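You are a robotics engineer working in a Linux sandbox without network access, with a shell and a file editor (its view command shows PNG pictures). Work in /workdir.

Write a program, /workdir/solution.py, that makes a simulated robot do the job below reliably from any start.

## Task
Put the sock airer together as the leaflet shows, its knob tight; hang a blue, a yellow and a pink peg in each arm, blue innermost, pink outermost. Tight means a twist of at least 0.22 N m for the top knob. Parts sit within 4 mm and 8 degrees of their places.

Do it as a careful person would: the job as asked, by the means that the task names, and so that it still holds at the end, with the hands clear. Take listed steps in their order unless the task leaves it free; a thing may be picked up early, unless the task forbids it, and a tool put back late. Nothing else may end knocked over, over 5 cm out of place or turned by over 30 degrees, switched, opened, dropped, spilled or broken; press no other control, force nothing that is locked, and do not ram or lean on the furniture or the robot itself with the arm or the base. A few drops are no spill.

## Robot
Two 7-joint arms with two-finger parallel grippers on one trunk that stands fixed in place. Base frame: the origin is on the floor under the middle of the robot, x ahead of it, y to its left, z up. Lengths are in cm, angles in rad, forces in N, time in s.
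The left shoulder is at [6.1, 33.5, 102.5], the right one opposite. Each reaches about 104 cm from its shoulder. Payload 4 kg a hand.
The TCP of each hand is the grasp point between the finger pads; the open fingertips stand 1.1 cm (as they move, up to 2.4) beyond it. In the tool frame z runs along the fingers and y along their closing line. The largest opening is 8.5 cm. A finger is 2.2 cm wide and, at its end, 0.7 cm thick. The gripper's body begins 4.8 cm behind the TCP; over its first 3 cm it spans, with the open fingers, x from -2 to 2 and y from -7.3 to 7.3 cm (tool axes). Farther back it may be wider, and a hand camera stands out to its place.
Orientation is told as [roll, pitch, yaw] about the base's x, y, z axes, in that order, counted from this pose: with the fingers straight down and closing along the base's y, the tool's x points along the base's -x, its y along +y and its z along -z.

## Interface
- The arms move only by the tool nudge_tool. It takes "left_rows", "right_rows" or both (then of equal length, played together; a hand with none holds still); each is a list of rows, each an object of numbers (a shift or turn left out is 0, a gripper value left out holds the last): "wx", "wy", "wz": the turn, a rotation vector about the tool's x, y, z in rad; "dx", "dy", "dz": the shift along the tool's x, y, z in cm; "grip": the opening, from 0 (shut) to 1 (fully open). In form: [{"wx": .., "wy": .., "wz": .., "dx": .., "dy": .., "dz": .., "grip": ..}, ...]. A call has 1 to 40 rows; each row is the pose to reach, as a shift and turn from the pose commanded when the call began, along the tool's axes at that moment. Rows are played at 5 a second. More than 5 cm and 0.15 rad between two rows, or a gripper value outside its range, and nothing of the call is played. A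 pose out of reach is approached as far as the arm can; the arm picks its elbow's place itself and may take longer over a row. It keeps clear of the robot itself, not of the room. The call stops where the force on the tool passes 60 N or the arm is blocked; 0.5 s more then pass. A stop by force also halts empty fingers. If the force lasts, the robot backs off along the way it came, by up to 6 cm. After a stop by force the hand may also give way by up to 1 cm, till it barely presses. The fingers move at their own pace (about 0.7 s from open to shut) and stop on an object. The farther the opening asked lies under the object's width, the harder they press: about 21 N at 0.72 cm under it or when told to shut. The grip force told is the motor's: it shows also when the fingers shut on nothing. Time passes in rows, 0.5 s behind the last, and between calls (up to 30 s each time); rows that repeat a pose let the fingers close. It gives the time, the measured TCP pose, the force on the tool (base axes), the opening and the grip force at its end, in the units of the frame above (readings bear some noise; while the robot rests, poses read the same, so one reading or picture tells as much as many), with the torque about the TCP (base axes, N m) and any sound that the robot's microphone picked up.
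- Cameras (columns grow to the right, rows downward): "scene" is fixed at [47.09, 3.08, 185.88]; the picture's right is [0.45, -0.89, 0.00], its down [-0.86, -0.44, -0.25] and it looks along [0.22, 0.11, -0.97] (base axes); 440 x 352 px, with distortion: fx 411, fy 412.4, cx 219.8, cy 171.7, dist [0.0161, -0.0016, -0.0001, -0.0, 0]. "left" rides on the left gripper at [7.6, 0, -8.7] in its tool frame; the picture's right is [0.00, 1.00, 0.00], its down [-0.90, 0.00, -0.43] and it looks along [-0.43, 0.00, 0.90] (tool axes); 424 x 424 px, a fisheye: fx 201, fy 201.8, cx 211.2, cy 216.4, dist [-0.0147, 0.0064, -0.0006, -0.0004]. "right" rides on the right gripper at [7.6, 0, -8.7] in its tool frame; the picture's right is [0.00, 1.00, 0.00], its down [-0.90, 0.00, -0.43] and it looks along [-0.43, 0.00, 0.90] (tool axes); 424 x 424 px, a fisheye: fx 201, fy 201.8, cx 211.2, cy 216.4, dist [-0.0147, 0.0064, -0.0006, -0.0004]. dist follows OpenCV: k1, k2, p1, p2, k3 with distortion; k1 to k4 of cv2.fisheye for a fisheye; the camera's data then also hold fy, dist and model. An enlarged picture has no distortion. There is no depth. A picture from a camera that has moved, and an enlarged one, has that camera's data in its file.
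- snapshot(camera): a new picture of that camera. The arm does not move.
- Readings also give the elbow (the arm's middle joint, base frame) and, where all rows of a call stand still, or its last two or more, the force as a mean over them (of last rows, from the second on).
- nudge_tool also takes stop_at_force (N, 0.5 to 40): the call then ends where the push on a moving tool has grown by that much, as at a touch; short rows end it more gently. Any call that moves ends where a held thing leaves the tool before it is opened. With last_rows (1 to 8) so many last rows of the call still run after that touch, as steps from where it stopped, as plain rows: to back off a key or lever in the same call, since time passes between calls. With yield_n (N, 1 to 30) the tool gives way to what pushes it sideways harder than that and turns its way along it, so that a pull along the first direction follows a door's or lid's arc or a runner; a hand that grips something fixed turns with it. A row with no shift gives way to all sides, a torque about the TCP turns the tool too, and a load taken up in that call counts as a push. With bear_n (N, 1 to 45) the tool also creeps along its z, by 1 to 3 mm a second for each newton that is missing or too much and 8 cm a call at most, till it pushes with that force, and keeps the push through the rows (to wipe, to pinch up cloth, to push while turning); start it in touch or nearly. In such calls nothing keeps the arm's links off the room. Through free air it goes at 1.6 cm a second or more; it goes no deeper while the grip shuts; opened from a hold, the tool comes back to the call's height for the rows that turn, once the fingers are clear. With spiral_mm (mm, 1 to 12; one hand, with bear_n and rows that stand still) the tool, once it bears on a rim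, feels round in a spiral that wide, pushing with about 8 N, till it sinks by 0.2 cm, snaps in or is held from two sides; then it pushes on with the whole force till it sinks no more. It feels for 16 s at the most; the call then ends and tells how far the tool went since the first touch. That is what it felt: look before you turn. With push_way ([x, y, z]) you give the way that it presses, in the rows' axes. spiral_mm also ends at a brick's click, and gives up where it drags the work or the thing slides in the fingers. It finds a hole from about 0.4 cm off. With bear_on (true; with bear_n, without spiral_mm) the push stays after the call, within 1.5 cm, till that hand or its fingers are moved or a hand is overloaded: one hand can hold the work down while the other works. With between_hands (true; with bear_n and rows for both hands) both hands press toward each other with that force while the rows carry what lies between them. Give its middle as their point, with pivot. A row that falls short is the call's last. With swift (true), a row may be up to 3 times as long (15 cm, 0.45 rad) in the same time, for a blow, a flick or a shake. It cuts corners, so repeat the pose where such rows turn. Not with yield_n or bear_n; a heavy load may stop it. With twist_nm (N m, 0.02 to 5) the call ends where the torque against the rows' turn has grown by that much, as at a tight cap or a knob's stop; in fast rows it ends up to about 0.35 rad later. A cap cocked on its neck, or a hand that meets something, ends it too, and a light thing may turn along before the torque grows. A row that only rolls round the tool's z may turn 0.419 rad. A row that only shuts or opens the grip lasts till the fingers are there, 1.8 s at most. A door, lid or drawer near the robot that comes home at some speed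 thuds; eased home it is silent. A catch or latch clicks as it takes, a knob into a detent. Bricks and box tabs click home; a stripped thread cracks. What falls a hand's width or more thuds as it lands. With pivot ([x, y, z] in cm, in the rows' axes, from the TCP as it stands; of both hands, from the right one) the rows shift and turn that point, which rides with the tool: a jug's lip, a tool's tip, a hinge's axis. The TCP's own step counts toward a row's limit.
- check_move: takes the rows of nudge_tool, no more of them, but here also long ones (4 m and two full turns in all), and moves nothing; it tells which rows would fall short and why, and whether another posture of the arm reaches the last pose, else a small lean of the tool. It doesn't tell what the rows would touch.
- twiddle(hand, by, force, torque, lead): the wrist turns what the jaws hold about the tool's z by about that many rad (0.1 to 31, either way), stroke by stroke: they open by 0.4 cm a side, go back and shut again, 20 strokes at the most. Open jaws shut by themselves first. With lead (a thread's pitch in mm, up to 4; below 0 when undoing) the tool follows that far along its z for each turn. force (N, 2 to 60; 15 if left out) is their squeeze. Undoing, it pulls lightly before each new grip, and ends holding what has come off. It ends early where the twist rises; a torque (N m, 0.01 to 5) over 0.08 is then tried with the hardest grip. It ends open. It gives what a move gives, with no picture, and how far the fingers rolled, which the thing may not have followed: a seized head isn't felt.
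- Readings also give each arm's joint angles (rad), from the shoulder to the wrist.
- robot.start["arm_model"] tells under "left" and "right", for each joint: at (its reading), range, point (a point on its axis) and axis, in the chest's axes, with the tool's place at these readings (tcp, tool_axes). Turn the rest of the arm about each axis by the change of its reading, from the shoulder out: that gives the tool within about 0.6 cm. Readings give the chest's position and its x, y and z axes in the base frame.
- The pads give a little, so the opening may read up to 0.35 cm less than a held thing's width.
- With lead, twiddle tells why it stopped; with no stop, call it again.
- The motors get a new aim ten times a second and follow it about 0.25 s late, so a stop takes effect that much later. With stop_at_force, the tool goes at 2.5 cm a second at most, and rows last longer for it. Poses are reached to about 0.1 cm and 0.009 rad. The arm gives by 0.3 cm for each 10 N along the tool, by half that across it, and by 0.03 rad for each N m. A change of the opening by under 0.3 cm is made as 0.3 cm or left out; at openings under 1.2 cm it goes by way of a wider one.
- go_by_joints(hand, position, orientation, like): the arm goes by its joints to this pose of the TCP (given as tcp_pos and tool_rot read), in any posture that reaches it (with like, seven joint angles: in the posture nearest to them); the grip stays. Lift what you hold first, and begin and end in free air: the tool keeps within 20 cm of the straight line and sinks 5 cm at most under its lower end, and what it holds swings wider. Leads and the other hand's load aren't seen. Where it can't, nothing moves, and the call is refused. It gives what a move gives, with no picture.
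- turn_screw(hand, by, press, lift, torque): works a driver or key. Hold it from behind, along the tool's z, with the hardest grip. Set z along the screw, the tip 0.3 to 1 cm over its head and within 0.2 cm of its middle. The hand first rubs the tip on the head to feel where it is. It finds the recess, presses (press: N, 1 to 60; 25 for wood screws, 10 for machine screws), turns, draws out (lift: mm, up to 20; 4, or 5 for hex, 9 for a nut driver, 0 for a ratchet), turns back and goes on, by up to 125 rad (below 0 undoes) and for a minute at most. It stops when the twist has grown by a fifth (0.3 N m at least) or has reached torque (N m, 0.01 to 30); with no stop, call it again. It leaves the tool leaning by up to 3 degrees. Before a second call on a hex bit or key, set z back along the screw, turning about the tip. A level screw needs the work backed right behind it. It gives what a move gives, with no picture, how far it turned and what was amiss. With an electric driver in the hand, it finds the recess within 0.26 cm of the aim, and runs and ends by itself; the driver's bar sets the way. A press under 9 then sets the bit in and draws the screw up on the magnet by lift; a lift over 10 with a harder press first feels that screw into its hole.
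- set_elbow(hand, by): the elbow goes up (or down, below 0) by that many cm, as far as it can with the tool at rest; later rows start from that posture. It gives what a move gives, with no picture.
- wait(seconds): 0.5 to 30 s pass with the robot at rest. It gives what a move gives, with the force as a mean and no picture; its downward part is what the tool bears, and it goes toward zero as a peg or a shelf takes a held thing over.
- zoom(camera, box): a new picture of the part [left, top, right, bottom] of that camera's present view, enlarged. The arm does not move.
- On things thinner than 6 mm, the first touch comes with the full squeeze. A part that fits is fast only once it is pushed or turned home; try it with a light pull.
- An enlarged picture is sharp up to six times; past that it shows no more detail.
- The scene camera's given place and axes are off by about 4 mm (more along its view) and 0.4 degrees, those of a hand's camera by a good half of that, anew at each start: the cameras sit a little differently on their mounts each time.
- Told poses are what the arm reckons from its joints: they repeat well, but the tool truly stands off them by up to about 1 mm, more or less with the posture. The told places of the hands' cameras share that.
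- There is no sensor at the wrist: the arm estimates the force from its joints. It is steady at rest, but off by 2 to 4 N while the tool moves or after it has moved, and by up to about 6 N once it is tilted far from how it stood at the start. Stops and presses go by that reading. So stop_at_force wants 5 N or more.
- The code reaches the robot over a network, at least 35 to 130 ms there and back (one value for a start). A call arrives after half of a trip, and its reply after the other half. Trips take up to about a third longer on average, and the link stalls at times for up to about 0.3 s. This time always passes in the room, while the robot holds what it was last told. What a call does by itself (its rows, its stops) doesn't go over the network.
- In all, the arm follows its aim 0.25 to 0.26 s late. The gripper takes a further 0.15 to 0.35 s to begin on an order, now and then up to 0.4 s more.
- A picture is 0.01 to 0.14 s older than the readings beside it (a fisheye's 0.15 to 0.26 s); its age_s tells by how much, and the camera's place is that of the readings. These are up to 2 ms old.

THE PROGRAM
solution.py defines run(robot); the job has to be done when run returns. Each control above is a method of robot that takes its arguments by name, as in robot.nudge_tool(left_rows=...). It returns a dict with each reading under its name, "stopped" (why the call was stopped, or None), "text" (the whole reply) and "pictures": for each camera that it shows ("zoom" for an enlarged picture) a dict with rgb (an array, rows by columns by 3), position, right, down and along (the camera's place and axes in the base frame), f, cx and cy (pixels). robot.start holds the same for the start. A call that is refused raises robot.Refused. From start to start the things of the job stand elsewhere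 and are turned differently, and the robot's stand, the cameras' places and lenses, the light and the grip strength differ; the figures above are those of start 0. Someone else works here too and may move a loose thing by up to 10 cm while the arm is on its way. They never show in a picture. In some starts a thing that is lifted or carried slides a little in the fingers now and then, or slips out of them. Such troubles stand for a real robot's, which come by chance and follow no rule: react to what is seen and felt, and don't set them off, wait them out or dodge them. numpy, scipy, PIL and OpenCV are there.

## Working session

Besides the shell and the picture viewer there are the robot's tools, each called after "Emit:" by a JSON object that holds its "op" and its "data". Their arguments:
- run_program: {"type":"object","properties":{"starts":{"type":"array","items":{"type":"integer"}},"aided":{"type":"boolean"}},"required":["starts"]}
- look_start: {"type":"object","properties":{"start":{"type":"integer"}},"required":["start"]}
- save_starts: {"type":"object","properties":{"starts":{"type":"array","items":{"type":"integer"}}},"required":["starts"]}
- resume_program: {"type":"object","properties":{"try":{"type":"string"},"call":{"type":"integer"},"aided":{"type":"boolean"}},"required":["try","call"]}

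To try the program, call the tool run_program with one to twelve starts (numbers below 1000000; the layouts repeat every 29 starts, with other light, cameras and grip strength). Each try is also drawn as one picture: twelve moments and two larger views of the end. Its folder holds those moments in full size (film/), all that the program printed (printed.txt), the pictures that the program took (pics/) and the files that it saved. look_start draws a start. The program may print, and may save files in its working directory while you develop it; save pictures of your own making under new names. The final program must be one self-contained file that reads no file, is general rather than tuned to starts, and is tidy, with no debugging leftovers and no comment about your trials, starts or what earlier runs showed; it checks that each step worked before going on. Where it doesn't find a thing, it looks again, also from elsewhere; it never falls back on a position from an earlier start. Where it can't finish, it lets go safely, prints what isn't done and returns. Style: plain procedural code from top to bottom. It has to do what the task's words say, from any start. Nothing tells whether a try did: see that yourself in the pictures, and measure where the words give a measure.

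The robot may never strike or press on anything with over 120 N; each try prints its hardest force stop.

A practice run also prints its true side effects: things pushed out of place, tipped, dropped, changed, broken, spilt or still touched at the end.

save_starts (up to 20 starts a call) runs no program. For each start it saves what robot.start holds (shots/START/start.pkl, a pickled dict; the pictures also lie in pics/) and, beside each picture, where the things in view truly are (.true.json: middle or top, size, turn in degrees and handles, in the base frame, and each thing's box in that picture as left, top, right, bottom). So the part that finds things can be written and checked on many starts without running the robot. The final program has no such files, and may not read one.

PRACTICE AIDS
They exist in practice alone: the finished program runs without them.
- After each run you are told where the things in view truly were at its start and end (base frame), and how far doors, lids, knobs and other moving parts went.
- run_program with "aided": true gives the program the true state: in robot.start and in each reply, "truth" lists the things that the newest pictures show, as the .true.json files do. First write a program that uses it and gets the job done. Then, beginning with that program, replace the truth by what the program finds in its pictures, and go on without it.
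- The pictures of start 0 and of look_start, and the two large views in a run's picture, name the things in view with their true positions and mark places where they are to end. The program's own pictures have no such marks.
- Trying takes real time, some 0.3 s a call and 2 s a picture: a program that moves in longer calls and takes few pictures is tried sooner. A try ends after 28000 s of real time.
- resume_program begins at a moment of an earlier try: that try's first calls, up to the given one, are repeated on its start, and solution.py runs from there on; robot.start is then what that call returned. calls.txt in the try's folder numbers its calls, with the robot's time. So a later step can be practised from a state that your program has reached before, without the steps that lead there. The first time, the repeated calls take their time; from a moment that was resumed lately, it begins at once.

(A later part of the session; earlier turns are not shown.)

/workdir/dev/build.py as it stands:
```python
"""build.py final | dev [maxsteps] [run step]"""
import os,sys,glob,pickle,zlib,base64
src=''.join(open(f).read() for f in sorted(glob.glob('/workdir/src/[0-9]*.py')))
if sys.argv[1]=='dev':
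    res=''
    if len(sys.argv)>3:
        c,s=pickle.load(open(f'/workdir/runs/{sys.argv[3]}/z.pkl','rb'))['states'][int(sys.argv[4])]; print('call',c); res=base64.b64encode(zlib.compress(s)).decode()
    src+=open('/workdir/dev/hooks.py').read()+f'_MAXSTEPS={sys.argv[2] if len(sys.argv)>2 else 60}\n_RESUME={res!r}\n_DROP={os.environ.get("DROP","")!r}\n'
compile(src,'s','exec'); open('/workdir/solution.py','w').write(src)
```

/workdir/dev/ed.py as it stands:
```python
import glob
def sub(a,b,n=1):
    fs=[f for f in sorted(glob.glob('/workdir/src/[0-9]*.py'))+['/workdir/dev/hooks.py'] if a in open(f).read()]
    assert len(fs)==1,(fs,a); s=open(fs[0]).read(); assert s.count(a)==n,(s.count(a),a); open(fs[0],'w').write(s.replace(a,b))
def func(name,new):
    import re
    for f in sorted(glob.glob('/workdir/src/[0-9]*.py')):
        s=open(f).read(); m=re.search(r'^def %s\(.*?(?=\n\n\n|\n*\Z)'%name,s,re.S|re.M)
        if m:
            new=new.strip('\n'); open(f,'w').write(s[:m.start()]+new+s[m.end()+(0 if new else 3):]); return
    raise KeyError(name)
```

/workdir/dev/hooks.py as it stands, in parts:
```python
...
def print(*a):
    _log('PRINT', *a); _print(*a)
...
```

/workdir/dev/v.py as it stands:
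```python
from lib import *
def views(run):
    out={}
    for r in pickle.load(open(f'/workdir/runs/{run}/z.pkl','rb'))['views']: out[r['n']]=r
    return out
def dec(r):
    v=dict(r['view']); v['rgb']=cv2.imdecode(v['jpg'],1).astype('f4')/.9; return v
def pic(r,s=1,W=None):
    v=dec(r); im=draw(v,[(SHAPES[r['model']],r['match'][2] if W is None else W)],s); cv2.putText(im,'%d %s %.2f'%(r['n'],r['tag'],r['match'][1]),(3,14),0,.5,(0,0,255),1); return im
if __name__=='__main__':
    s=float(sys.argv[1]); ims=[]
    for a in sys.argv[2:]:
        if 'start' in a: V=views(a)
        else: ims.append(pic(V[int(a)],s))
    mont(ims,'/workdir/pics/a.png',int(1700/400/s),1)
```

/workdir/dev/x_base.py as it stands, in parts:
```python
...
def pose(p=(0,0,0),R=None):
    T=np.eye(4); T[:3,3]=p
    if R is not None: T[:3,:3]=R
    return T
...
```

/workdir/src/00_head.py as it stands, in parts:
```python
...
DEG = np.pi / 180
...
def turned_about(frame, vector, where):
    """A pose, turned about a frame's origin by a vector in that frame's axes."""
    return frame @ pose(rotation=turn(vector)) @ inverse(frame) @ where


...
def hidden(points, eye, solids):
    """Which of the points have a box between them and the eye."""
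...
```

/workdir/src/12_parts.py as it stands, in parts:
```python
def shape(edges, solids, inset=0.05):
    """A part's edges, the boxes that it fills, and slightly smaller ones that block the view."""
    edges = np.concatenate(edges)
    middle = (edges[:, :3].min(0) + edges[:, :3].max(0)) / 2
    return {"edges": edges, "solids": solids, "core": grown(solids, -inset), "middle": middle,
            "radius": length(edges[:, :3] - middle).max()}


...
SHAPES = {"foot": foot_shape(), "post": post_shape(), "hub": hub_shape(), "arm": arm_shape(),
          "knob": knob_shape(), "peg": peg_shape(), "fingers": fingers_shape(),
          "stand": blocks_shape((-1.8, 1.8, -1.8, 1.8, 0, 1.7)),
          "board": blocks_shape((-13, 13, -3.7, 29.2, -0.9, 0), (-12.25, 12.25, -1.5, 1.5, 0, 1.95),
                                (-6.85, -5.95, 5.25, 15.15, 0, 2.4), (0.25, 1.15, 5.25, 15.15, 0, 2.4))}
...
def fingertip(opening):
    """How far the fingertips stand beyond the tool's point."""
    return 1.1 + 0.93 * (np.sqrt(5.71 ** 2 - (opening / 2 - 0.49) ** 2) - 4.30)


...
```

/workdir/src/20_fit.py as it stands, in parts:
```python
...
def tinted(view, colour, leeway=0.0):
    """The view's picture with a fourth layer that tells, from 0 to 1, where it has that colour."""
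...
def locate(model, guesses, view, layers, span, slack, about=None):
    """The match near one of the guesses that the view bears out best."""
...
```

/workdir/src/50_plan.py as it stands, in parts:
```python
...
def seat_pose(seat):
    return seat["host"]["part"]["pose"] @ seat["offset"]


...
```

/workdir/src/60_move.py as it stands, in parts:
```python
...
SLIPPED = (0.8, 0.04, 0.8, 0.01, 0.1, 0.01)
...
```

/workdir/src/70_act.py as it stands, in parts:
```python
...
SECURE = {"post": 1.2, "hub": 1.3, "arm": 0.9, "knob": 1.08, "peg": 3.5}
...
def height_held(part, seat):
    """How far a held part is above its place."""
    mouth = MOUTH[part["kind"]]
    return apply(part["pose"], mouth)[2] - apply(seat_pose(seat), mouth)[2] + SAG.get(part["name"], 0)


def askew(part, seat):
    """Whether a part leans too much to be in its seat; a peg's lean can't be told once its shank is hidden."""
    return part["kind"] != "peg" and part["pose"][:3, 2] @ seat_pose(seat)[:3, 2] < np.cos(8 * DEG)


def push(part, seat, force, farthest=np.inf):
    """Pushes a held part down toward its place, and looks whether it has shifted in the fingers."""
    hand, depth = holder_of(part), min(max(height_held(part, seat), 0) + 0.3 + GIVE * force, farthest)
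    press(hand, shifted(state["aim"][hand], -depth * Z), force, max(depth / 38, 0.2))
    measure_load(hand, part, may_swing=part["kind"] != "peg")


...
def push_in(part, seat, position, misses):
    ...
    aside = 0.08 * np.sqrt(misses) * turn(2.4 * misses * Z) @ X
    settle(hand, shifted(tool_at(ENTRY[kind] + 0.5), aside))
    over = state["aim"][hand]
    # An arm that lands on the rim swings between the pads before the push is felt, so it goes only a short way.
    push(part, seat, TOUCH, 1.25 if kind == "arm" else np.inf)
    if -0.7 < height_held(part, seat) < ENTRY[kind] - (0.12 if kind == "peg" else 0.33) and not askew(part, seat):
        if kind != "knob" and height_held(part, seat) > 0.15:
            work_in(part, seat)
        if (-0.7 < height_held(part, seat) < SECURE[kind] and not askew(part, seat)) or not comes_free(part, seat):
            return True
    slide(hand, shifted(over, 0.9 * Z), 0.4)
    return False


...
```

```bash
cd /workdir && cat > /tmp/e.py <<'EOF'
import sys; sys.path.insert(0,'dev')
from ed import *
sub('''        if (-0.7 < height_held(part, seat) < SECURE[kind] and not askew''','''        if (height_held(part, seat) < SECURE[kind] and not askew''')
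func('askew','''def askew(part, seat):
    """Whether a part leans too much to be in its seat; a peg's lean is hard to tell once its shank is hidden."""
    return part["pose"][:3, 2] @ seat_pose(seat)[:3, 2] < np.cos((30 if part["kind"] == "peg" else 8) * DEG)
''')
sub('''may_swing=part["kind"] != "peg")''','''may_swing=part["kind"] != "peg" or height_held(part, seat) < -0.5)''')
EOF
python /tmp/e.py; cd dev; cat > t20.py <<'EOF'
from v import *
V=views('032_start123'); r=V[168]; v=dec(r); L=tinted(v,'blue',.08); W=r['match'][2]; pads=r['tool']@pose((fingertip(1.4)-.7)*Z)
m=locate(SHAPES['peg'],[turned_about(pads,Y*s,W) for s in np.linspace(-1.5,1.5,31)],v,L,2,SLIPPED,pads); print(m.share,m.evidence,np.arccos(m.pose[2,2])/DEG)
EOF
python t20.py; grep -B6 -A8 -h -- "-1.37\]" ../runs/032*/log.txt | cut -c1-150; cd ..; python dev/build.py dev
```

```text
0.7353242366053847 4.405255116676398 78.2297020905989
 662   1171   v188 load left q0.57 e2.3 pink peg#15 [52.78 67.8  90.52] y-103.8 t8.9 ERR [-0.02 -0.2   0.02] y0 t6
 662   1171      moved in hand [ 0.02  0.02 -0.03] [-0.04 -1.18  0.01] op 1.4
 665   1176   ! nudge_tool left stopped in row 11 (left hand): the force on the tool changed by as much as was asked; the commanded pose now lies on t
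 665   1176   press None left [0.21 0.58 3.08] F [ 0.1 -2.7  5. ] off seat [0.59 1.42 1.18]
 666   1176   v189 load left q0.50 e1.5 pink peg#15 [52.8  67.91 90.35] y-103.3 t7.6 ERR [ 0.   -0.19 -0.05] y-0 t6
 666   1176      moved in hand [-0.02  0.01 -0.04] [-0.03 -1.72 -0.  ] op 1.4
 670   1183   press None left [0.14 0.6  0.81] F [ 0.8 -3.8  5.1] off seat [ 0.58  1.72 -1.37]
 671   1183   v190 load left q0.43 e0.8 pink peg#15 [52.79 68.17 87.74] y-103.3 t7.5 ERR [-0.01 -0.03 -0.06] y-0 t1
 671   1183      moved in hand [-0.03 -0.01  0.03] [-0.    4.96 -0.01] op 1.4
 674   1187   v191 host left q0.80 e12.6 arm#18 [51.21 61.82 89.31] y76.8 t0.1 ERR [0.01 0.02 0.01] y-0 t0
 675   1187   v192 seated left q0.68 e3.2 pink peg#15 [52.37 66.85 89.05] y76.2 t0.9 ERR [-0.03  0.05 -0.05] y-1 t-1
 675   1187   rise 0.00
 675   1187 STEP 19 pink peg 2 real 2010 cpu 169
 675   1187 way pink peg left cost 0.7  g9 at [0.   0.   1.26] z [ 0.  0. -1.] y [-0. -1. -0.] hold 0.2
 678   1194   v193 loose left q0.70 e3.1 pink peg#13 [58.68 21.56 75.9 ] y-42.8 t0.1
```

Emit:
{"op": "run_program", "data": {"starts": [123,126,235,237,210,132,133,134,136,139,140,141], "aided": true}}

```text
start 123: the program ran to its end; ended at 1745 s after 989 calls; force stops 0; side effects: none; picture: runs/037_start123/film.png
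truly, at the start (base frame, cm): airer foot middle [72.7, 15.2, 74.6], turned -69.0 degrees; square post middle [80.2, 44.8, 81.8], turned -91.0 degrees; square hub middle [79.0, -5.4, 74.0], turned -76.0 degrees; slotted arm middle [70.2, 43.0, 73.4], turned -141.0 degrees; slotted arm middle [74.2, 60.5, 72.9], turned -62.0 degrees; slotted arm middle [81.3, -22.5, 72.9], turned -173.0 degrees; slotted arm middle [65.8, -16.2, 74.6], turned 45.0 degrees; pink airer peg middle [57.7, 60.5, 75.9], turned -91.0 degrees; blue airer peg middle [57.6, 56.3, 75.9], turned -91.0 degrees; yellow airer peg middle [57.6, 52.1, 75.9], turned -91.0 degrees; yellow airer peg middle [57.5, 47.9, 75.9], turned -91.0 degrees; pink airer peg middle [57.5, 43.7, 75.9], turned -91.0 degrees; blue airer peg middle [57.4, 39.5, 75.9], turned -91.0 degrees; yellow airer peg middle [56.0, -2.7, 75.9], turned -86.0 degrees; pink airer peg middle [56.3, -6.8, 75.9], turned -86.0 degrees; blue airer peg middle [56.6, -11.0, 75.9], turned -86.0 degrees
truly, at the end (base frame, cm): airer foot middle [68.1, 20.8, 74.6], turned -58.0 degrees; square post middle [68.1, 20.8, 83.1], turned -58.0 degrees; square hub middle [68.1, 20.8, 88.8], turned -59.0 degrees; slotted arm middle [64.0, 27.7, 89.3], turned 120.0 degrees; slotted arm middle [75.0, 25.0, 89.3], turned 31.0 degrees; slotted arm middle [61.3, 16.6, 89.3], turned -148.0 degrees; slotted arm middle [72.2, 13.9, 89.3], turned -59.0 degrees; pink airer peg middle [61.4, 32.2, 89.1], turned 121.0 degrees; blue airer peg middle [65.0, 26.1, 89.1], turned 121.0 degrees; yellow airer peg middle [63.2, 29.1, 89.1], turned 121.0 degrees; yellow airer peg middle [59.9, 15.7, 89.1], turned -148.0 degrees; pink airer peg middle [74.9, 9.5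, 89.1], turned -58.0 degrees; blue airer peg middle [62.9, 17.5, 89.1], turned -148.0 degrees; yellow airer peg middle [76.4, 25.8, 89.1], turned 31.0 degrees; pink airer peg middle [57.0, 13.8, 89.1], turned 32.0 degrees; blue airer peg middle [73.4, 24.0, 89.1], turned 32.0 degrees
Trying again: the arm has to be taken anew.
Trying again: the arm left the right hand.
The sock airer is complete.

start 126: the program ran to its end; ended at 1471 s after 784 calls; force stops 0; side effects: none; picture: runs/037_start126/film.png
truly, at the start (base frame, cm): airer foot middle [73.9, 13.0, 74.6], turned 106.0 degrees; square post middle [79.3, 39.6, 81.8], turned -88.0 degrees; square hub middle [80.0, -11.3, 74.0], turned -78.0 degrees; slotted arm middle [70.2, 46.1, 74.0], turned 46.0 degrees; slotted arm middle [68.0, 30.6, 72.9], turned 26.0 degrees; slotted arm middle [64.5, -26.6, 72.9], turned 115.0 degrees; slotted arm middle [70.5, -14.9, 74.7], turned -88.0 degrees; pink airer peg middle [56.1, 54.3, 75.9], turned -88.0 degrees; blue airer peg middle [56.2, 50.1, 75.9], turned -88.0 degrees; yellow airer peg middle [56.4, 45.9, 75.9], turned -88.0 degrees; yellow airer peg middle [56.5, 41.7, 75.9], turned -88.0 degrees; pink airer peg middle [56.7, 37.5, 75.9], turned -88.0 degrees; blue airer peg middle [56.8, 33.3, 75.9], turned -88.0 degrees; yellow airer peg middle [57.2, -7.7, 75.9], turned -88.0 degrees; pink airer peg middle [57.3, -11.9, 75.9], turned -88.0 degrees; blue airer peg middle [57.5, -16.1, 75.9], turned -88.0 degrees
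truly, at the end (base frame, cm): airer foot middle [62.1, 13.0, 74.6], turned 92.0 degrees; square post middle [62.1, 13.0, 83.1], turned -88.0 degrees; square hub middle [62.0, 13.0, 88.8], turned -89.0 degrees; slotted arm middle [61.9, 21.0, 89.3], turned 91.0 degrees; slotted arm middle [62.2, 4.9, 89.3], turned -89.0 degrees; slotted arm middle [70.1, 13.1, 89.3], turned 0.0 degrees; slotted arm middle [54.0, 12.8, 89.3], turned -179.0 degrees; pink airer peg middle [61.9, 26.2, 89.1], turned 91.0 degrees; blue airer peg middle [62.0, 19.2, 89.1], turned 91.0 degrees; yellow airer peg middle [71.8, 13.1, 89.1], turned -180.0 degrees; yellow airer peg middle [61.9, 22.7, 89.1], turned 91.0 degrees; pink airer peg middle [48.9, 12.7, 89.1], turned -179.0 degrees; blue airer peg middle [55.9, 12.8, 89.1], turned 1.0 degrees; yellow airer peg middle [52.4, 12.8, 89.1], turned 1.0 degrees; pink airer peg middle [75.3, 13.1, 89.1], turned 0.0 degrees; blue airer peg middle [68.3, 13.0, 89.1], turned 0.0 degrees
Trying again: the arm is not where it was.
Trying again: the arm is not where it was.
The sock airer is complete.

start 235: the program ran to its end; ended at 1556 s after 877 calls; force stops 0; side effects: none; picture: runs/037_start235/film.png
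truly, at the start (base frame, cm): airer foot middle [57.3, -42.5, 74.6], turned 45.0 degrees; square post middle [83.1, -32.7, 81.8], turned -133.0 degrees; square hub middle [44.7, -68.8, 74.0], turned -125.0 degrees; slotted arm middle [70.4, -6.6, 73.0], turned -145.0 degrees; slotted arm middle [78.2, -25.5, 74.0], turned -145.0 degrees; slotted arm middle [24.3, -69.8, 72.9], turned 49.0 degrees; slotted arm middle [35.6, -64.3, 74.7], turned -135.0 degrees; pink airer peg middle [77.0, -5.9, 75.9], turned -133.0 degrees; blue airer peg middle [74.2, -9.0, 75.9], turned -133.0 degrees; yellow airer peg middle [71.3, -12.1, 75.9], turned -133.0 degrees; yellow airer peg middle [68.4, -15.1, 75.9], turned -133.0 degrees; pink airer peg middle [65.6, -18.2, 75.9], turned -133.0 degrees; blue airer peg middle [62.7, -21.3, 75.9], turned -133.0 degrees; yellow airer peg middle [31.8, -49.6, 75.9], turned -135.0 degrees; pink airer peg middle [28.8, -52.6, 75.9], turned -135.0 degrees; blue airer peg middle [25.9, -55.6, 75.9], turned -135.0 degrees
truly, at the end (base frame, cm): airer foot middle [58.1, -45.8, 74.6], turned 16.0 degrees; square post middle [58.0, -45.8, 83.1], turned -164.0 degrees; square hub middle [58.1, -45.8, 88.8], turned -74.0 degrees; slotted arm middle [50.3, -48.0, 89.3], turned -164.0 degrees; slotted arm middle [65.8, -43.6, 89.3], turned 16.0 degrees; slotted arm middle [56.0, -38.0, 89.3], turned 105.0 degrees; slotted arm middle [60.3, -53.5, 89.3], turned -73.0 degrees; pink airer peg middle [70.7, -42.2, 89.1], turned -164.0 degrees; blue airer peg middle [64.0, -44.1, 89.1], turned -164.0 degrees; yellow airer peg middle [67.4, -43.2, 89.1], turned -164.0 degrees; yellow airer peg middle [48.7, -48.5, 89.1], turned -164.0 degrees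; pink airer peg middle [54.7, -33.0, 89.1], turned 105.0 degrees; blue airer peg middle [52.1, -47.5, 89.1], turned -165.0 degrees; yellow airer peg middle [60.8, -55.1, 89.1], turned 106.0 degrees; pink airer peg middle [61.8, -58.4, 89.1], turned -74.0 degrees; blue airer peg middle [56.5, -39.8, 89.1], turned -75.0 degrees
Trying again: the yellow peg is not where it was.
The sock airer is complete.

start 237: the program ran to its end; ended at 1404 s after 745 calls; force stops 0; side effects: none; picture: runs/037_start237/film.png
truly, at the start (base frame, cm): airer foot middle [68.2, 9.6, 74.6], turned -88.0 degrees; square post middle [80.3, 36.9, 81.8], turned -101.0 degrees; square hub middle [79.7, -11.5, 74.0], turned 179.0 degrees; slotted arm middle [67.2, 31.5, 72.9], turned 130.0 degrees; slotted arm middle [66.0, 51.6, 74.7], turned -94.0 degrees; slotted arm middle [64.5, -20.9, 74.6], turned 79.0 degrees; slotted arm middle [71.2, -22.9, 73.9], turned -97.0 degrees; pink airer peg middle [60.9, 56.4, 75.9], turned -101.0 degrees; blue airer peg middle [60.1, 52.2, 75.9], turned -101.0 degrees; yellow airer peg middle [59.3, 48.1, 75.9], turned -101.0 degrees; yellow airer peg middle [58.5, 44.0, 75.9], turned -101.0 degrees; pink airer peg middle [57.7, 39.9, 75.9], turned -101.0 degrees; blue airer peg middle [57.0, 35.7, 75.9], turned -101.0 degrees; yellow airer peg middle [58.1, -8.0, 75.9], turned -90.0 degrees; pink airer peg middle [58.1, -12.2, 75.9], turned -90.0 degrees; blue airer peg middle [58.1, -16.4, 75.9], turned -90.0 degrees
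truly, at the end (base frame, cm): airer foot middle [61.7, 13.5, 74.6], turned -95.0 degrees; square post middle [61.7, 13.5, 83.1], turned -95.0 degrees; square hub middle [61.7, 13.5, 88.8], turned -97.0 degrees; slotted arm middle [53.7, 14.5, 89.3], turned 173.0 degrees; slotted arm middle [62.7, 21.5, 89.3], turned 82.0 degrees; slotted arm middle [69.7, 12.6, 89.3], turned -7.0 degrees; slotted arm middle [60.9, 5.5, 89.3], turned -96.0 degrees; pink airer peg middle [63.4, 26.7, 89.1], turned -98.0 degrees; blue airer peg middle [55.6, 14.3, 89.1], turned 173.0 degrees; yellow airer peg middle [71.3, 12.4, 89.1], turned 173.0 degrees; yellow airer peg middle [52.1, 14.7, 89.1], turned 173.0 degrees; pink airer peg middle [48.6, 15.1, 89.1], turned 173.0 degrees; blue airer peg middle [62.5, 19.7, 89.1], turned 83.0 degrees; yellow airer peg middle [63.0, 23.2, 89.1], turned -97.0 degrees; pink airer peg middle [74.8, 12.0, 89.1], turned -7.0 degrees; blue airer peg middle [67.9, 12.8, 89.1], turned -7.0 degrees
The sock airer is complete.

start 210: the program ran to its end; ended at 1466 s after 811 calls; force stops 0; side effects: none; picture: runs/037_start210/film.png
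truly, at the start (base frame, cm): airer foot middle [72.7, 15.2, 74.6], turned -69.0 degrees; square post middle [80.2, 44.8, 81.8], turned -91.0 degrees; square hub middle [79.0, -5.4, 74.0], turned -76.0 degrees; slotted arm middle [70.2, 43.0, 73.4], turned -141.0 degrees; slotted arm middle [74.2, 60.5, 72.9], turned -62.0 degrees; slotted arm middle [81.3, -22.5, 72.9], turned -173.0 degrees; slotted arm middle [65.8, -16.2, 74.6], turned 45.0 degrees; pink airer peg middle [57.7, 60.5, 75.9], turned -91.0 degrees; blue airer peg middle [57.6, 56.3, 75.9], turned -91.0 degrees; yellow airer peg middle [57.6, 52.1, 75.9], turned -91.0 degrees; yellow airer peg middle [57.5, 47.9, 75.9], turned -91.0 degrees; pink airer peg middle [57.5, 43.7, 75.9], turned -91.0 degrees; blue airer peg middle [57.4, 39.5, 75.9], turned -91.0 degrees; yellow airer peg middle [56.0, -2.7, 75.9], turned -86.0 degrees; pink airer peg middle [56.3, -6.8, 75.9], turned -86.0 degrees; blue airer peg middle [56.6, -11.0, 75.9], turned -86.0 degrees
truly, at the end (base frame, cm): airer foot middle [68.1, 20.7, 74.6], turned -58.0 degrees; square post middle [68.1, 20.7, 83.1], turned -58.0 degrees; square hub middle [68.1, 20.7, 88.8], turned -60.0 degrees; slotted arm middle [64.0, 27.6, 89.3], turned 120.0 degrees; slotted arm middle [75.0, 24.7, 89.3], turned 30.0 degrees; slotted arm middle [61.2, 16.5, 89.3], turned -149.0 degrees; slotted arm middle [72.1, 13.7, 89.3], turned -60.0 degrees; pink airer peg middle [56.8, 13.8, 89.1], turned -150.0 degrees; blue airer peg middle [65.0, 26.0, 89.1], turned 120.0 degrees; yellow airer peg middle [63.2, 29.1, 89.1], turned 120.0 degrees; yellow airer peg middle [59.8, 15.7, 89.1], turned -149.0 degrees; pink airer peg middle [79.5, 27.3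, 89.1], turned 30.0 degrees; blue airer peg middle [62.8, 17.5, 89.1], turned -150.0 degrees; yellow airer peg middle [76.5, 25.5, 89.1], turned 30.0 degrees; pink airer peg middle [61.4, 32.1, 89.1], turned -60.0 degrees; blue airer peg middle [71.2, 15.3, 89.1], turned -60.0 degrees
The sock airer is complete.

start 132: the program ran to its end; ended at 1560 s after 876 calls; force stops 0; side effects: none; picture: runs/037_start132/film.png
truly, at the start (base frame, cm): airer foot middle [76.3, 10.9, 74.6], turned -148.0 degrees; square post middle [81.2, 41.5, 81.8], turned -88.0 degrees; square hub middle [80.2, -12.0, 74.0], turned -83.0 degrees; slotted arm middle [69.6, 33.5, 73.0], turned -148.0 degrees; slotted arm middle [68.5, 54.1, 74.2], turned 105.0 degrees; slotted arm middle [62.5, -23.6, 74.0], turned 95.0 degrees; slotted arm middle [70.3, -14.7, 74.7], turned -93.0 degrees; pink airer peg middle [58.0, 56.3, 75.9], turned -88.0 degrees; blue airer peg middle [58.2, 52.1, 75.9], turned -88.0 degrees; yellow airer peg middle [58.3, 47.9, 75.9], turned -88.0 degrees; yellow airer peg middle [58.4, 43.7, 75.9], turned -88.0 degrees; pink airer peg middle [58.5, 39.5, 75.9], turned -88.0 degrees; blue airer peg middle [58.7, 35.3, 75.9], turned -88.0 degrees; yellow airer peg middle [57.8, -6.2, 75.9], turned -93.0 degrees; pink airer peg middle [57.6, -10.4, 75.9], turned -93.0 degrees; blue airer peg middle [57.3, -14.6, 75.9], turned -93.0 degrees
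truly, at the end (base frame, cm): airer foot middle [66.8, 16.2, 74.6], turned -151.0 degrees; square post middle [66.8, 16.2, 83.2], turned -61.0 degrees; square hub middle [66.8, 16.2, 88.8], turned -62.0 degrees; slotted arm middle [63.1, 23.3, 89.3], turned 117.0 degrees; slotted arm middle [59.8, 12.4, 89.3], turned -151.0 degrees; slotted arm middle [70.6, 9.1, 89.3], turned -62.0 degrees; slotted arm middle [73.9, 20.0, 89.3], turned 28.0 degrees; pink airer peg middle [60.8, 27.9, 89.1], turned 118.0 degrees; blue airer peg middle [61.4, 13.2, 89.1], turned -152.0 degrees; yellow airer peg middle [62.4, 24.8, 89.1], turned 118.0 degrees; yellow airer peg middle [71.4, 7.6, 89.1], turned -62.0 degrees; pink airer peg middle [55.3, 9.9, 89.1], turned -152.0 degrees; blue airer peg middle [64.0, 21.7, 89.1], turned -62.0 degrees; yellow airer peg middle [75.4, 20.8, 89.1], turned 29.0 degrees; pink airer peg middle [73.0, 4.5, 89.1], turned -62.0 degrees; blue airer peg middle [72.3, 19.1, 89.1], turned 28.0 degrees
Trying again: the arm left the left hand.
Trying again: the arm left the left hand.
Trying again: the right hand did not get round the arm.
The sock airer is complete.

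start 133: the program ran to its end; ended at 1712 s after 1025 calls; force stops 0; side effects: none; picture: runs/037_start133/film.png
truly, at the start (base frame, cm): airer foot middle [65.1, 19.0, 74.6], turned -49.0 degrees; square post middle [85.0, 46.1, 81.8], turned -81.0 degrees; square hub middle [80.6, -8.0, 74.0], turned -81.0 degrees; slotted arm middle [68.7, 51.3, 74.7], turned -81.0 degrees; slotted arm middle [74.2, 52.2, 74.7], turned -81.0 degrees; slotted arm middle [65.4, -11.1, 74.7], turned -91.0 degrees; slotted arm middle [71.1, -24.9, 73.3], turned -40.0 degrees; pink airer peg middle [60.1, 57.7, 75.9], turned -81.0 degrees; blue airer peg middle [60.8, 53.5, 75.9], turned -81.0 degrees; yellow airer peg middle [61.5, 49.4, 75.9], turned -81.0 degrees; yellow airer peg middle [62.1, 45.2, 75.9], turned -81.0 degrees; pink airer peg middle [62.8, 41.1, 75.9], turned -81.0 degrees; blue airer peg middle [63.5, 37.0, 75.9], turned -81.0 degrees; yellow airer peg middle [58.0, -3.3, 75.9], turned -91.0 degrees; pink airer peg middle [58.0, -7.5, 75.9], turned -91.0 degrees; blue airer peg middle [57.9, -11.7, 75.9], turned -91.0 degrees
truly, at the end (base frame, cm): airer foot middle [69.5, 22.7, 74.6], turned -61.0 degrees; square post middle [69.4, 22.7, 83.1], turned -60.0 degrees; square hub middle [69.4, 22.7, 88.8], turned -151.0 degrees; slotted arm middle [62.4, 18.8, 89.3], turned -151.0 degrees; slotted arm middle [65.7, 29.8, 89.3], turned 117.0 degrees; slotted arm middle [73.3, 15.6, 89.3], turned -61.0 degrees; slotted arm middle [76.5, 26.4, 89.3], turned 28.0 degrees; pink airer peg middle [81.1, 28.8, 89.1], turned -153.0 degrees; blue airer peg middle [66.6, 28.2, 89.1], turned 118.0 degrees; yellow airer peg middle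 [65.0, 31.3, 89.1], turned 118.0 degrees; yellow airer peg middle [61.0, 17.9, 89.1], turned -151.0 degrees; pink airer peg middle [58.0, 16.2, 89.1], turned -151.0 degrees; blue airer peg middle [64.1, 19.6, 89.1], turned -151.0 degrees; yellow airer peg middle [78.0, 27.3, 89.1], turned 28.0 degrees; pink airer peg middle [63.4, 34.4, 89.2], turned -62.0 degrees; blue airer peg middle [75.0, 25.6, 89.1], turned 27.0 degrees
Trying again: the left hand did not get where it was sent.
Trying again: the foot is not in its place.
Trying again: the foot is not in its place.
Trying again: the foot is not in its place.
Trying again: the arm left the left hand.
Trying again: the blue peg is not where it was.
The sock airer is complete.

start 134: the program ran to its end; ended at 1399 s after 746 calls; force stops 0; side effects: none; picture: runs/037_start134/film.png
truly, at the start (base frame, cm): airer foot middle [70.3, 12.1, 74.6], turned 38.0 degrees; square post middle [79.8, 38.8, 81.8], turned -95.0 degrees; square hub middle [80.9, -12.8, 74.0], turned -83.0 degrees; slotted arm middle [72.8, 50.4, 74.7], turned 127.0 degrees; slotted arm middle [69.2, 31.1, 72.9], turned 18.0 degrees; slotted arm middle [66.2, -26.4, 72.9], turned 92.0 degrees; slotted arm middle [74.8, -25.2, 73.4], turned -86.0 degrees; pink airer peg middle [58.5, 56.1, 75.9], turned -95.0 degrees; blue airer peg middle [58.2, 52.0, 75.9], turned -95.0 degrees; yellow airer peg middle [57.8, 47.8, 75.9], turned -95.0 degrees; yellow airer peg middle [57.5, 43.6, 75.9], turned -95.0 degrees; pink airer peg middle [57.1, 39.4, 75.9], turned -95.0 degrees; blue airer peg middle [56.8, 35.2, 75.9], turned -95.0 degrees; yellow airer peg middle [58.4, -7.3, 75.9], turned -93.0 degrees;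 pink airer peg middle [58.3, -11.5, 75.9], turned -93.0 degrees; blue airer peg middle [58.1, -15.7, 75.9], turned -93.0 degrees
truly, at the end (base frame, cm): airer foot middle [70.3, 12.1, 74.6], turned 38.0 degrees; square post middle [70.3, 12.1, 83.1], turned -142.0 degrees; square hub middle [70.3, 12.1, 88.8], turned -52.0 degrees; slotted arm middle [65.4, 18.5, 89.3], turned 127.0 degrees; slotted arm middle [75.2, 5.7, 89.3], turned -52.0 degrees; slotted arm middle [76.6, 17.0, 89.3], turned 38.0 degrees; slotted arm middle [63.9, 7.2, 89.3], turned -142.0 degrees; pink airer peg middle [62.3, 22.6, 89.1], turned 128.0 degrees; blue airer peg middle [66.6, 17.0, 89.1], turned 127.0 degrees; yellow airer peg middle [78.0, 18.0, 89.1], turned 38.0 degrees; yellow airer peg middle [76.2, 4.4, 89.1], turned -52.0 degrees; pink airer peg middle [80.7, 20.2, 89.1], turned 38.0 degrees; blue airer peg middle [65.4, 8.3, 89.1], turned -143.0 degrees; yellow airer peg middle [64.4, 19.8, 89.1], turned -53.0 degrees; pink airer peg middle [59.8, 4.0, 89.1], turned 37.0 degrees; blue airer peg middle [74.1, 7.2, 89.1], turned -53.0 degrees
The sock airer is complete.

start 136: the program ran to its end; ended at 1291 s after 738 calls; force stops 0; side effects: none; picture: runs/037_start136/film.png
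truly, at the start (base frame, cm): airer foot middle [77.8, 24.1, 74.6], turned -133.0 degrees; square post middle [85.4, 46.7, 81.8], turned -93.0 degrees; square hub middle [81.7, -0.7, 74.0], turned -86.0 degrees; slotted arm middle [75.8, 54.3, 73.4], turned 157.0 degrees; slotted arm middle [79.5, 65.8, 72.9], turned -16.0 degrees; slotted arm middle [70.0, -4.8, 74.7], turned -94.0 degrees; slotted arm middle [75.5, -19.1, 73.4], turned -179.0 degrees; pink airer peg middle [63.5, 63.2, 75.9], turned -93.0 degrees; blue airer peg middle [63.3, 59.0, 75.9], turned -93.0 degrees; yellow airer peg middle [63.1, 54.9, 75.9], turned -93.0 degrees; yellow airer peg middle [62.9, 50.7, 75.9], turned -93.0 degrees; pink airer peg middle [62.7, 46.5, 75.9], turned -93.0 degrees; blue airer peg middle [62.5, 42.3, 75.9], turned -93.0 degrees; yellow airer peg middle [63.0, 3.4, 75.9], turned -94.0 degrees; pink airer peg middle [62.8, -0.8, 75.9], turned -94.0 degrees; blue airer peg middle [62.5, -5.0, 75.9], turned -94.0 degrees
truly, at the end (base frame, cm): airer foot middle [65.6, 22.3, 74.6], turned -169.0 degrees; square post middle [65.6, 22.4, 83.1], turned -169.0 degrees; square hub middle [65.6, 22.4, 88.8], turned -80.0 degrees; slotted arm middle [64.2, 30.3, 89.3], turned 99.0 degrees; slotted arm middle [73.5, 23.8, 89.3], turned 10.0 degrees; slotted arm middle [67.0, 14.4, 89.3], turned -80.0 degrees; slotted arm middle [57.7, 20.9, 89.3], turned -169.0 degrees; pink airer peg middle [63.4, 35.3, 89.1], turned 100.0 degrees; blue airer peg middle [59.5, 21.2, 89.1], turned -170.0 degrees; yellow airer peg middle [75.1, 24.1, 89.1], turned -170.0 degrees; yellow airer peg middle [64.0, 31.9, 89.1], turned 100.0 degrees; pink airer peg middle [67.9, 9.4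, 89.1], turned -79.0 degrees; blue airer peg middle [64.6, 28.4, 89.1], turned 99.0 degrees; yellow airer peg middle [56.1, 20.5, 89.1], turned 11.0 degrees; pink airer peg middle [52.6, 19.9, 89.1], turned 10.0 degrees; blue airer peg middle [71.7, 23.4, 89.1], turned 10.0 degrees
The sock airer is complete.

start 139: the program ran to its end; ended at 1561 s after 829 calls; force stops 0; side effects: none; picture: runs/037_start139/film.png
truly, at the start (base frame, cm): airer foot middle [63.3, 13.4, 74.6], turned 101.0 degrees; square post middle [78.9, 36.8, 81.8], turned -99.0 degrees; square hub middle [81.0, -13.1, 74.0], turned -81.0 degrees; slotted arm middle [60.3, 38.5, 74.3], turned 93.0 degrees; slotted arm middle [66.1, 58.0, 73.3], turned 71.0 degrees; slotted arm middle [65.7, -16.1, 74.7], turned -91.0 degrees; slotted arm middle [72.0, -21.5, 74.3], turned -94.0 degrees; pink airer peg middle [58.8, 55.5, 75.9], turned -99.0 degrees; blue airer peg middle [58.2, 51.3, 75.9], turned -99.0 degrees; yellow airer peg middle [57.5, 47.2, 75.9], turned -99.0 degrees; yellow airer peg middle [56.9, 43.0, 75.9], turned -99.0 degrees; pink airer peg middle [56.3, 38.9, 75.9], turned -99.0 degrees; blue airer peg middle [55.7, 34.7, 75.9], turned -99.0 degrees; yellow airer peg middle [58.3, -8.2, 75.9], turned -91.0 degrees; pink airer peg middle [58.3, -12.4, 75.9], turned -91.0 degrees; blue airer peg middle [58.2, -16.6, 75.9], turned -91.0 degrees
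truly, at the end (base frame, cm): airer foot middle [63.3, 13.4, 74.6], turned 101.0 degrees; square post middle [63.3, 13.4, 83.1], turned -79.0 degrees; square hub middle [63.3, 13.4, 88.8], turned -80.0 degrees; slotted arm middle [64.7, 5.5, 89.3], turned -79.0 degrees; slotted arm middle [62.0, 21.3, 89.3], turned 99.0 degrees; slotted arm middle [71.2, 14.8, 89.3], turned 10.0 degrees; slotted arm middle [55.4, 12.0, 89.3], turned -169.0 degrees; pink airer peg middle [61.2, 26.5, 89.1], turned 100.0 degrees; blue airer peg middle [57.2, 12.3, 89.1], turned -170.0 degrees; yellow airer peg middle [53.8, 11.6, 89.1], turned -169.0 degrees; yellow airer peg middle [61.8, 23.0, 89.2], turned 99.0 degrees; pink airer peg middle [50.3, 11.0, 89.1], turned -170.0 degrees; blue airer peg middle [62.3, 19.5, 89.1], turned 99.0 degrees; yellow airer peg middle [72.9, 15.1, 89.1], turned 10.0 degrees; pink airer peg middle [76.3, 15.8, 89.1], turned 10.0 degrees; blue airer peg middle [69.4, 14.5, 89.1], turned 9.0 degrees
Trying again: the arm is not where it was.
The sock airer is complete.

start 140: the program ran to its end; ended at 2249 s after 1395 calls; force stops 0; side effects: none; picture: runs/037_start140/film.png
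truly, at the start (base frame, cm): airer foot middle [70.9, 17.3, 74.6], turned 157.0 degrees; square post middle [81.6, 41.0, 81.8], turned -90.0 degrees; square hub middle [80.8, -12.5, 74.0], turned -80.0 degrees; slotted arm middle [66.4, 48.8, 74.7], turned -90.0 degrees; slotted arm middle [71.6, 44.9, 74.7], turned 88.0 degrees; slotted arm middle [65.6, -15.7, 74.7], turned -90.0 degrees; slotted arm middle [71.2, -18.5, 74.7], turned 81.0 degrees; pink airer peg middle [58.9, 56.5, 75.9], turned -90.0 degrees; blue airer peg middle [58.9, 52.3, 75.9], turned -90.0 degrees; yellow airer peg middle [58.9, 48.1, 75.9], turned -90.0 degrees; yellow airer peg middle [58.9, 43.9, 75.9], turned -90.0 degrees; pink airer peg middle [58.9, 39.7, 75.9], turned -90.0 degrees; blue airer peg middle [58.8, 35.5, 75.9], turned -90.0 degrees; yellow airer peg middle [58.1, -8.0, 75.9], turned -90.0 degrees; pink airer peg middle [58.1, -12.2, 75.9], turned -90.0 degrees; blue airer peg middle [58.1, -16.4, 75.9], turned -90.0 degrees
truly, at the end (base frame, cm): airer foot middle [61.8, 13.9, 74.6], turned 180.0 degrees; square post middle [61.8, 13.9, 83.1], turned -90.0 degrees; square hub middle [61.8, 13.9, 88.8], turned -92.0 degrees; slotted arm middle [62.1, 22.0, 89.3], turned 88.0 degrees; slotted arm middle [53.7, 14.2, 89.3], turned 178.0 degrees; slotted arm middle [61.6, 5.9, 89.3], turned -91.0 degrees; slotted arm middle [69.8, 13.5, 89.3], turned -4.0 degrees; pink airer peg middle [48.6, 14.3, 89.1], turned 178.0 degrees; blue airer peg middle [55.6, 14.1, 89.1], turned 177.0 degrees; yellow airer peg middle [71.5, 13.3, 89.1], turned 176.0 degrees; yellow airer peg middle [62.2, 23.7, 89.1], turned 89.0 degrees; pink airer peg middle [62.2, 27.2, 89.1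], turned 88.0 degrees; blue airer peg middle [62.0, 20.1, 89.1], turned 88.0 degrees; yellow airer peg middle [52.1, 14.2, 89.1], turned -2.0 degrees; pink airer peg middle [75.0, 13.1, 89.5], turned -3.0 degrees; blue airer peg middle [68.0, 13.6, 89.3], turned -4.0 degrees
Trying again: the arm left the left hand.
Trying again: the arm left the right hand.
Trying again: the arm left the left hand.
Trying again: the pink peg is not in its place.
Trying again: the pink peg is not in its place.
Trying again: the pink peg is not in its place.
Trying again: the pink peg is not where it was.
Trying again: the pink peg is not where it was.
Trying again: the right hand did not get hold of the pink peg.
Trying again: the pink peg is not where it was.
Trying again: the pink peg is not where it was.
Trying again: the pink peg is not where it was.
Trying again: the pink peg is not where it was.
Trying again: the pink peg is not where it was.
Trying again: the pink peg is not where it was.
Not done: pink peg

start 141: the program ran to its end; ended at 1255 s after 688 calls; force stops 0; side effects: none; picture: runs/037_start141/film.png
truly, at the start (base frame, cm): airer foot middle [68.8, 15.5, 74.6], turned 45.0 degrees; square post middle [80.6, 44.1, 81.8], turned -89.0 degrees; square hub middle [80.8, -7.5, 74.0], turned -80.0 degrees; slotted arm middle [64.9, 36.2, 73.0], turned -81.0 degrees; slotted arm middle [70.8, 51.8, 74.7], turned -89.0 degrees; slotted arm middle [65.3, -16.7, 74.1], turned -63.0 degrees; slotted arm middle [73.1, -19.5, 74.5], turned 98.0 degrees; pink airer peg middle [57.8, 59.4, 75.9], turned -89.0 degrees; blue airer peg middle [57.8, 55.2, 75.9], turned -89.0 degrees; yellow airer peg middle [57.9, 51.0, 75.9], turned -89.0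 degrees; yellow airer peg middle [57.9, 46.8, 75.9], turned -89.0 degrees; pink airer peg middle [57.9, 42.6, 75.9], turned -89.0 degrees; blue airer peg middle [58.0, 38.4, 75.9], turned -89.0 degrees; yellow airer peg middle [58.1, -3.0, 75.9], turned -90.0 degrees; pink airer peg middle [58.1, -7.2, 75.9], turned -90.0 degrees; blue airer peg middle [58.1, -11.4, 75.9], turned -90.0 degrees
truly, at the end (base frame, cm): airer foot middle [66.9, 17.5, 74.6], turned 30.0 degrees; square post middle [66.9, 17.5, 83.1], turned -150.0 degrees; square hub middle [66.9, 17.5, 88.8], turned -61.0 degrees; slotted arm middle [74.0, 21.3, 89.3], turned 29.0 degrees; slotted arm middle [63.1, 24.5, 89.3], turned 118.0 degrees; slotted arm middle [70.7, 10.4, 89.3], turned -62.0 degrees; slotted arm middle [59.9, 13.6, 89.3], turned -151.0 degrees; pink airer peg middle [60.6, 29.1, 89.1], turned 119.0 degrees; blue airer peg middle [64.0, 22.9, 89.1], turned 118.0 degrees; yellow airer peg middle [62.3, 26.1, 89.2], turned 119.0 degrees; yellow airer peg middle [58.4, 12.7, 89.1], turned -151.0 degrees; pink airer peg middle [73.2, 5.8, 89.2], turned -62.0 degrees; blue airer peg middle [61.5, 14.4, 89.1], turned -151.0 degrees; yellow airer peg middle [75.4, 22.1, 89.1], turned 29.0 degrees; pink airer peg middle [55.4, 11.0, 89.1], turned 29.0 degrees; blue airer peg middle [69.9, 12.0, 89.1], turned -63.0 degrees
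The sock airer is complete.
```

```bash
cd /workdir && rm -rf runs/*/pics; cat dev/lg; grep -n "PRINT" runs/037_start140/log.txt | head -8; L=$(grep -n "not in its place" runs/037_start140/log.txt | head -1 | cut -d: -f1); sed -n "$((L-62)),$((L+25))p" runs/037_start140/log.txt | grep -v "! nudge\|moved in hand \[ *-\?0\.0\?[0-4]\? " | cut -c1-150
```

```text
#!/bin/bash
# lg run from to
sed -E 's/nudge_tool (left|right) stopped in row ([0-9]+) \([a-z ]+\): /row \2 /; s/the force on the tool changed by as much as was asked.*tool got/FORCE/; s/ +/ /g; s/\[ /[/g; s/ \]/]/g' runs/$1/log.txt | awk -v a=$2 -v b=$3 '$1>=a && $1<=b' | grep -v "FORCE None" | awk '/moved in hand/{s=$0; gsub(/[][]/," ",s); n=split(s,f," "); if (f[6]^2+f[7]^2+f[8]^2<0.015 && f[9]^2+f[10]^2+f[11]^2<2.3) next} {print}' | cut -c1-${4:-190}
69: 149    271 PRINT Trying again: the arm left the left hand.
150: 276    466 PRINT Trying again: the arm left the right hand.
163: 317    531 PRINT Trying again: the arm left the left hand.
538: 887   1616 PRINT Trying again: the pink peg is not in its place.
549: 930   1668 PRINT Trying again: the pink peg is not in its place.
560: 977   1726 PRINT Trying again: the pink peg is not in its place.
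565:1010   1762 PRINT Trying again: the pink peg is not where it was.
570:1046   1804 PRINT Trying again: the pink peg is not where it was.
 800   1470   v201 host left q0.75 e13.2 arm#19 [62.07 21.71 89.3 ] y87.3 t0.0 ERR [-0.03 -0.39  0.1 ] y0 t-1
 801   1470   v202 seated left q0.39 e0.6 pink peg#13 [62.27 26.92 89.1 ] y86.6 t0.1 ERR [-0.03 -0.38  0.2 ] y-0 t-2
 801   1470   rise 0.00
 801   1470 STEP 21 pink peg 2 real 2844 cpu 313
 801   1470 way pink peg right cost 1.4  g8 at [0.   0.   1.26] z [ 0.  0. -1.] y [0. 1. 0.] hold 0.2
 807   1485   v203 loose right q0.31 e-0.3 pink peg#15 [ 58.07 -20.49  76.01] y-89.6 t0.5
 807   1485 way pink peg right cost 1.5  g8 at [0.   0.   1.26] z [ 0.  0. -1.] y [0. 1. 0.] hold 0.2
 810   1488   v204 loose right q0.31 e-0.3 pink peg#15 [ 58.06 -20.56  76.  ] y-89.9 t0.7
 814   1495   press None left [-0.03 -0.01 -0.07] F [1.3 0.2 0.5] 
 815   1495   v205 loose right q0.21 e-1.6 pink peg#15 [ 58.1  -20.52  75.92] y-90.3 t1.4
 818   1499   v206 load right q0.59 e2.7 pink peg#15 [ 58.08 -20.64  78.67] y-90.1 t0.3
 818   1499 way pink peg right cost 1.1  g0 at [-0.09 -0.01  1.37] z [ 0. -0. -1.] y [-0.  1. -0.] hold 0.3
 821   1504   v207 host right q0.82 e15.6 arm#17 [61.67  6.03 89.3 ] y-90.7 t0.1 ERR [-0.03 -0.07 -0.1 ] y0 t-1
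 823   1504   v208 load right q0.64 e3.3 pink peg#15 [62.91 -1.43 95.02] y-90.5 t0.2
 827   1512   press None left [-0.03 -0.12  4.98] F [ 0.5 -1.9  3.2] off seat [ 0.01 -0.11  3.96]
 828   1512   v209 load right q0.50 e1.7 pink peg#15 [61.62  0.72 93.06] y-90.6 t0.5
 829   1518   press None left [ 0.12 -0.18  1.29] F [ 0.5 -0.6  4.7] off seat [ 0.14 -0.27 -0.37]
 830   1518   v210 load right q0.47 e1.0 pink peg#15 [61.79  0.51 88.71] y-90.8 t0.9
 833   1521   v211 host right q0.83 e14.5 arm#17 [61.71  6.3  89.3 ] y-90.3 t0.0 ERR [ 0.01  0.4  -0.  ] y-0 t0
 834   1521   v212 seated right q0.43 e0.8 pink peg#15 [61.69  1.08 89.25] y-90.5 t0.0
 834   1521   rise 0.15
 834   1521 STEP 22 pink peg 1 real 2926 cpu 318
 834   1521 way pink peg left cost 1.9  g7 at [-0.51  0.    1.36] z [ 0.26  0.   -0.97] y [-0. -1. -0.] hold 0.3
 840   1539   v213 loose left q0.70 e2.7 pink peg#16 [ 58.12 -12.15  75.9 ] y-90.4 t0.0 ERR [ 0.02  0.05 -0.  ] y-0 t0
 844   1546   press None left [0.02 0.01 0.05] F [-1.8  0.6  0.9] 
 845   1546   v214 loose left q0.68 e2.9 pink peg#16 [ 58.12 -12.13  75.9 ] y-90.1 t0.0 ERR [ 0.02  0.07 -0.  ] y-0 t0
 849   1550   v215 load left q0.61 e2.5 pink peg#16 [ 58.09 -12.1   78.61] y-90.1 t0.5 ERR [ 0.09  0.1  -0.09] y-0 t0
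 849   1550 way pink peg left cost 1.4  g0 at [-0.47  0.01  1.43] z [ 0.26  0.   -0.97] y [ 0. -1. -0.] hold 0.3
 852   1559   v216 host left q0.78 e13.7 arm#18 [69.81 13.79 89.3 ] y-2.1 t0.0 ERR [0.01 0.09 0.  ] y-0 t0
 854   1559   v217 load left q0.63 e2.8 pink peg#16 [72.37 17.85 94.76] y-2.2 t1.3 ERR [-0.03  0.05 -0.34] y-0 t1
 857   1564   v218 load left q0.55 e2.0 pink peg#16 [74.94 13.67 94.98] y-2.2 t0.1 ERR [-0.06  0.07 -0.12] y-0 t0
 861   1570   press None left [ 0.06 -0.03  5.  ] F [-0.6  0.3  1.9] off seat [ 0.1  -0.07  3.88]
 862   1570   v219 load left q0.54 e1.8 pink peg#16 [75.13 13.51 92.97] y-2.3 t0.4 ERR [-0.07  0.11 -0.13] y-0 t-1
 863   1574   press None left [ 0.04 -0.02  4.89] F [-4.6  0.8  3. ] off seat [ 0.15 -0.1   3.24]
 864   1574   v220 load left q0.55 e1.9 pink peg#16 [75.21 13.49 92.34] y-2.3 t1.1 ERR [ 0.01  0.09 -0.16] y1 t-1
 867   1581   press None left [ 0.67 -0.09  1.46] F [-4.8 -1.   4. ] off seat [ 1.01 -0.21 -0.2 ]
 868   1581   v221 load left q0.39 e0.5 pink peg#16 [76.18 13.35 88.9 ] y-2.2 t4.4 ERR [ 0.08  0.05 -0.1 ] y1 t3
 871   1585   v222 host left q0.85 e12.6 arm#18 [69.83 13.69 89.3 ] y-3.0 t0.0 ERR [ 0.03  0.09 -0.  ] y-0 t0
 872   1585   v223 seated left q0.75 e3.0 pink peg#16 [74.96 13.45 89.85] y-3.7 t0.1 ERR [-0.04  0.15  0.05] y-1 t-4
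 872   1585   rise 0.75
 876   1593   v224 host left q0.74 e19.0 arm#18 [69.71 13.79 89.3 ] y-3.0 t0.0 ERR [-0.09  0.19  0.  ] y0 t0
 877   1593   v225 host left q0.75 e19.4 arm#18 [69.68 13.79 89.3 ] y-3.0 t0.0 ERR [-0.12  0.19  0.  ] y0 t0
 878   1593   v226 seated left q0.47 e1.4 pink peg#16 [74.91 13.49 89.71] y-3.3 t1.1 ERR [-0.09  0.19 -0.09] y-0 t-3
 878   1593   rise 0.61
 883   1605   press None left [0.28 0.04 1.74] F [-5.   0.   2.7] 
 886   1614   press None left [0.22 0.   2.03] F [-4.7  1.4  4.2] 
 887   1616   TAMP 0.37
 887   1616 PRINT Trying again: the pink peg is not in its place.
 915   1624 survey s227 scene cpu 10 missing []
 915   1624 STEP 23 pink peg 1 real 3114 cpu 335
 919   1645   v228 host left q0.71 e17.6 arm#18 [69.7  13.75 89.31] y-3.5 t0.0 ERR [-0.1   0.25  0.01] y-1 t0
 920   1645   v229 host left q0.74 e18.9 arm#18 [69.64 13.75 89.3 ] y-3.5 t0.1 ERR [-0.16  0.25  0.  ] y-1 t0
 921   1645   v230 seated left q0.47 e1.7 pink peg#16 [74.89 13.43 89.41] y-5.2 t0.3 ERR [-0.11  0.33 -0.19] y-2 t-7
 921   1645   rise 0.32
 926   1657   press None left [ 0.25 -0.01  1.63] F [-4.3  0.7  3.4] 
 929   1666   press None left [ 0.44 -0.04  2.05] F [-4.2  1.8  4. ] 
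 930   1668   TAMP 0.39
 930   1668 PRINT Trying again: the pink peg is not in its place.
 960   1678 survey s231 scene cpu 11 missing []
 960   1678 STEP 24 pink peg 1 real 3203 cpu 349
 966   1703   v232 host left q0.72 e16.5 arm#18 [69.66 13.73 89.31] y-3.6 t0.0 ERR [-0.14  0.23  0.01] y0 t0
 967   1703   v233 host left q0.72 e18.0 arm#18 [69.67 13.72 89.31] y-3.7 t0.0 ERR [-0.13  0.22  0.01] y0 t0
 968   1703   v234 seated left q0.48 e1.7 pink peg#16 [74.89 13.4  89.4 ] y-5.8 t0.5 ERR [-0.11  0.3  -0.2 ] y-3 t-6
 968   1703   rise 0.30
 973   1715   press None left [ 0.25 -0.06  1.61] F [-3.9  1.6  3.1] 
 976   1724   press None left [ 0.29 -0.03  2.05] F [-5.  -0.4  4.3] 
 977   1726   TAMP 0.39
 977   1726 PRINT Trying again: the pink peg is not in its place.
1005   1734 survey s235 scene cpu 15 missing []
1005   1734 STEP 25 pink peg 1 real 3313 cpu 368
1005   1734 way pink peg left cost 2.0  g7 at [-0.51  0.    1.36] z [ 0.26  0.   -0.97] y [-0. -1. -0.] hold 0.3
```

```bash
cd /workdir/dev && python v.py 1.05 037_start140 205 221 222 223 226 230 233 234; cd ..; python - <<'EOF'
import cv2
a=cv2.imread('pics/a.png'); f=cv2.imread('runs/037_start140/film.png'); print(a.shape,f.shape)
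f=f[f.shape[0]*55//100:]; f=cv2.resize(f,(a.shape[1],f.shape[0]*a.shape[1]//f.shape[1])); cv2.imwrite('pics/a.png',cv2.vconcat([a,f]))
EOF
grep "arm#18\|blue peg" runs/037_start140/log.txt | grep "seated" | cut -c1-140
```

```text
(840, 1680, 3) (1000, 1280, 3)
 402    675   v85 seated left q0.83 e22.7 arm#18 [69.83 13.9  89.22] y-0.7 t0.3 ERR [0.03 0.1  0.02] y-1 t-1
 514   1011   v110 seated left q0.70 e2.7 blue peg#6 [55.65 14.24 89.06] y177.5 t0.1 ERR [ 0.05  0.14 -0.04] y0 t0
 544   1058   v120 seated left q0.70 e2.7 blue peg#5 [62.05 20.09 89.1 ] y87.8 t0.1 ERR [-0.05 -0.01  0.  ] y-0 t-1
 573   1101   v130 seated left q0.68 e2.5 blue peg#8 [67.97 13.79 89.41] y-2.5 t0.1 ERR [0.07 0.09 0.11] y-0 t-1
 610   1164   v141 seated right q0.58 e1.8 blue peg#7 [61.68  7.71 89.11] y-91.9 t0.1
```

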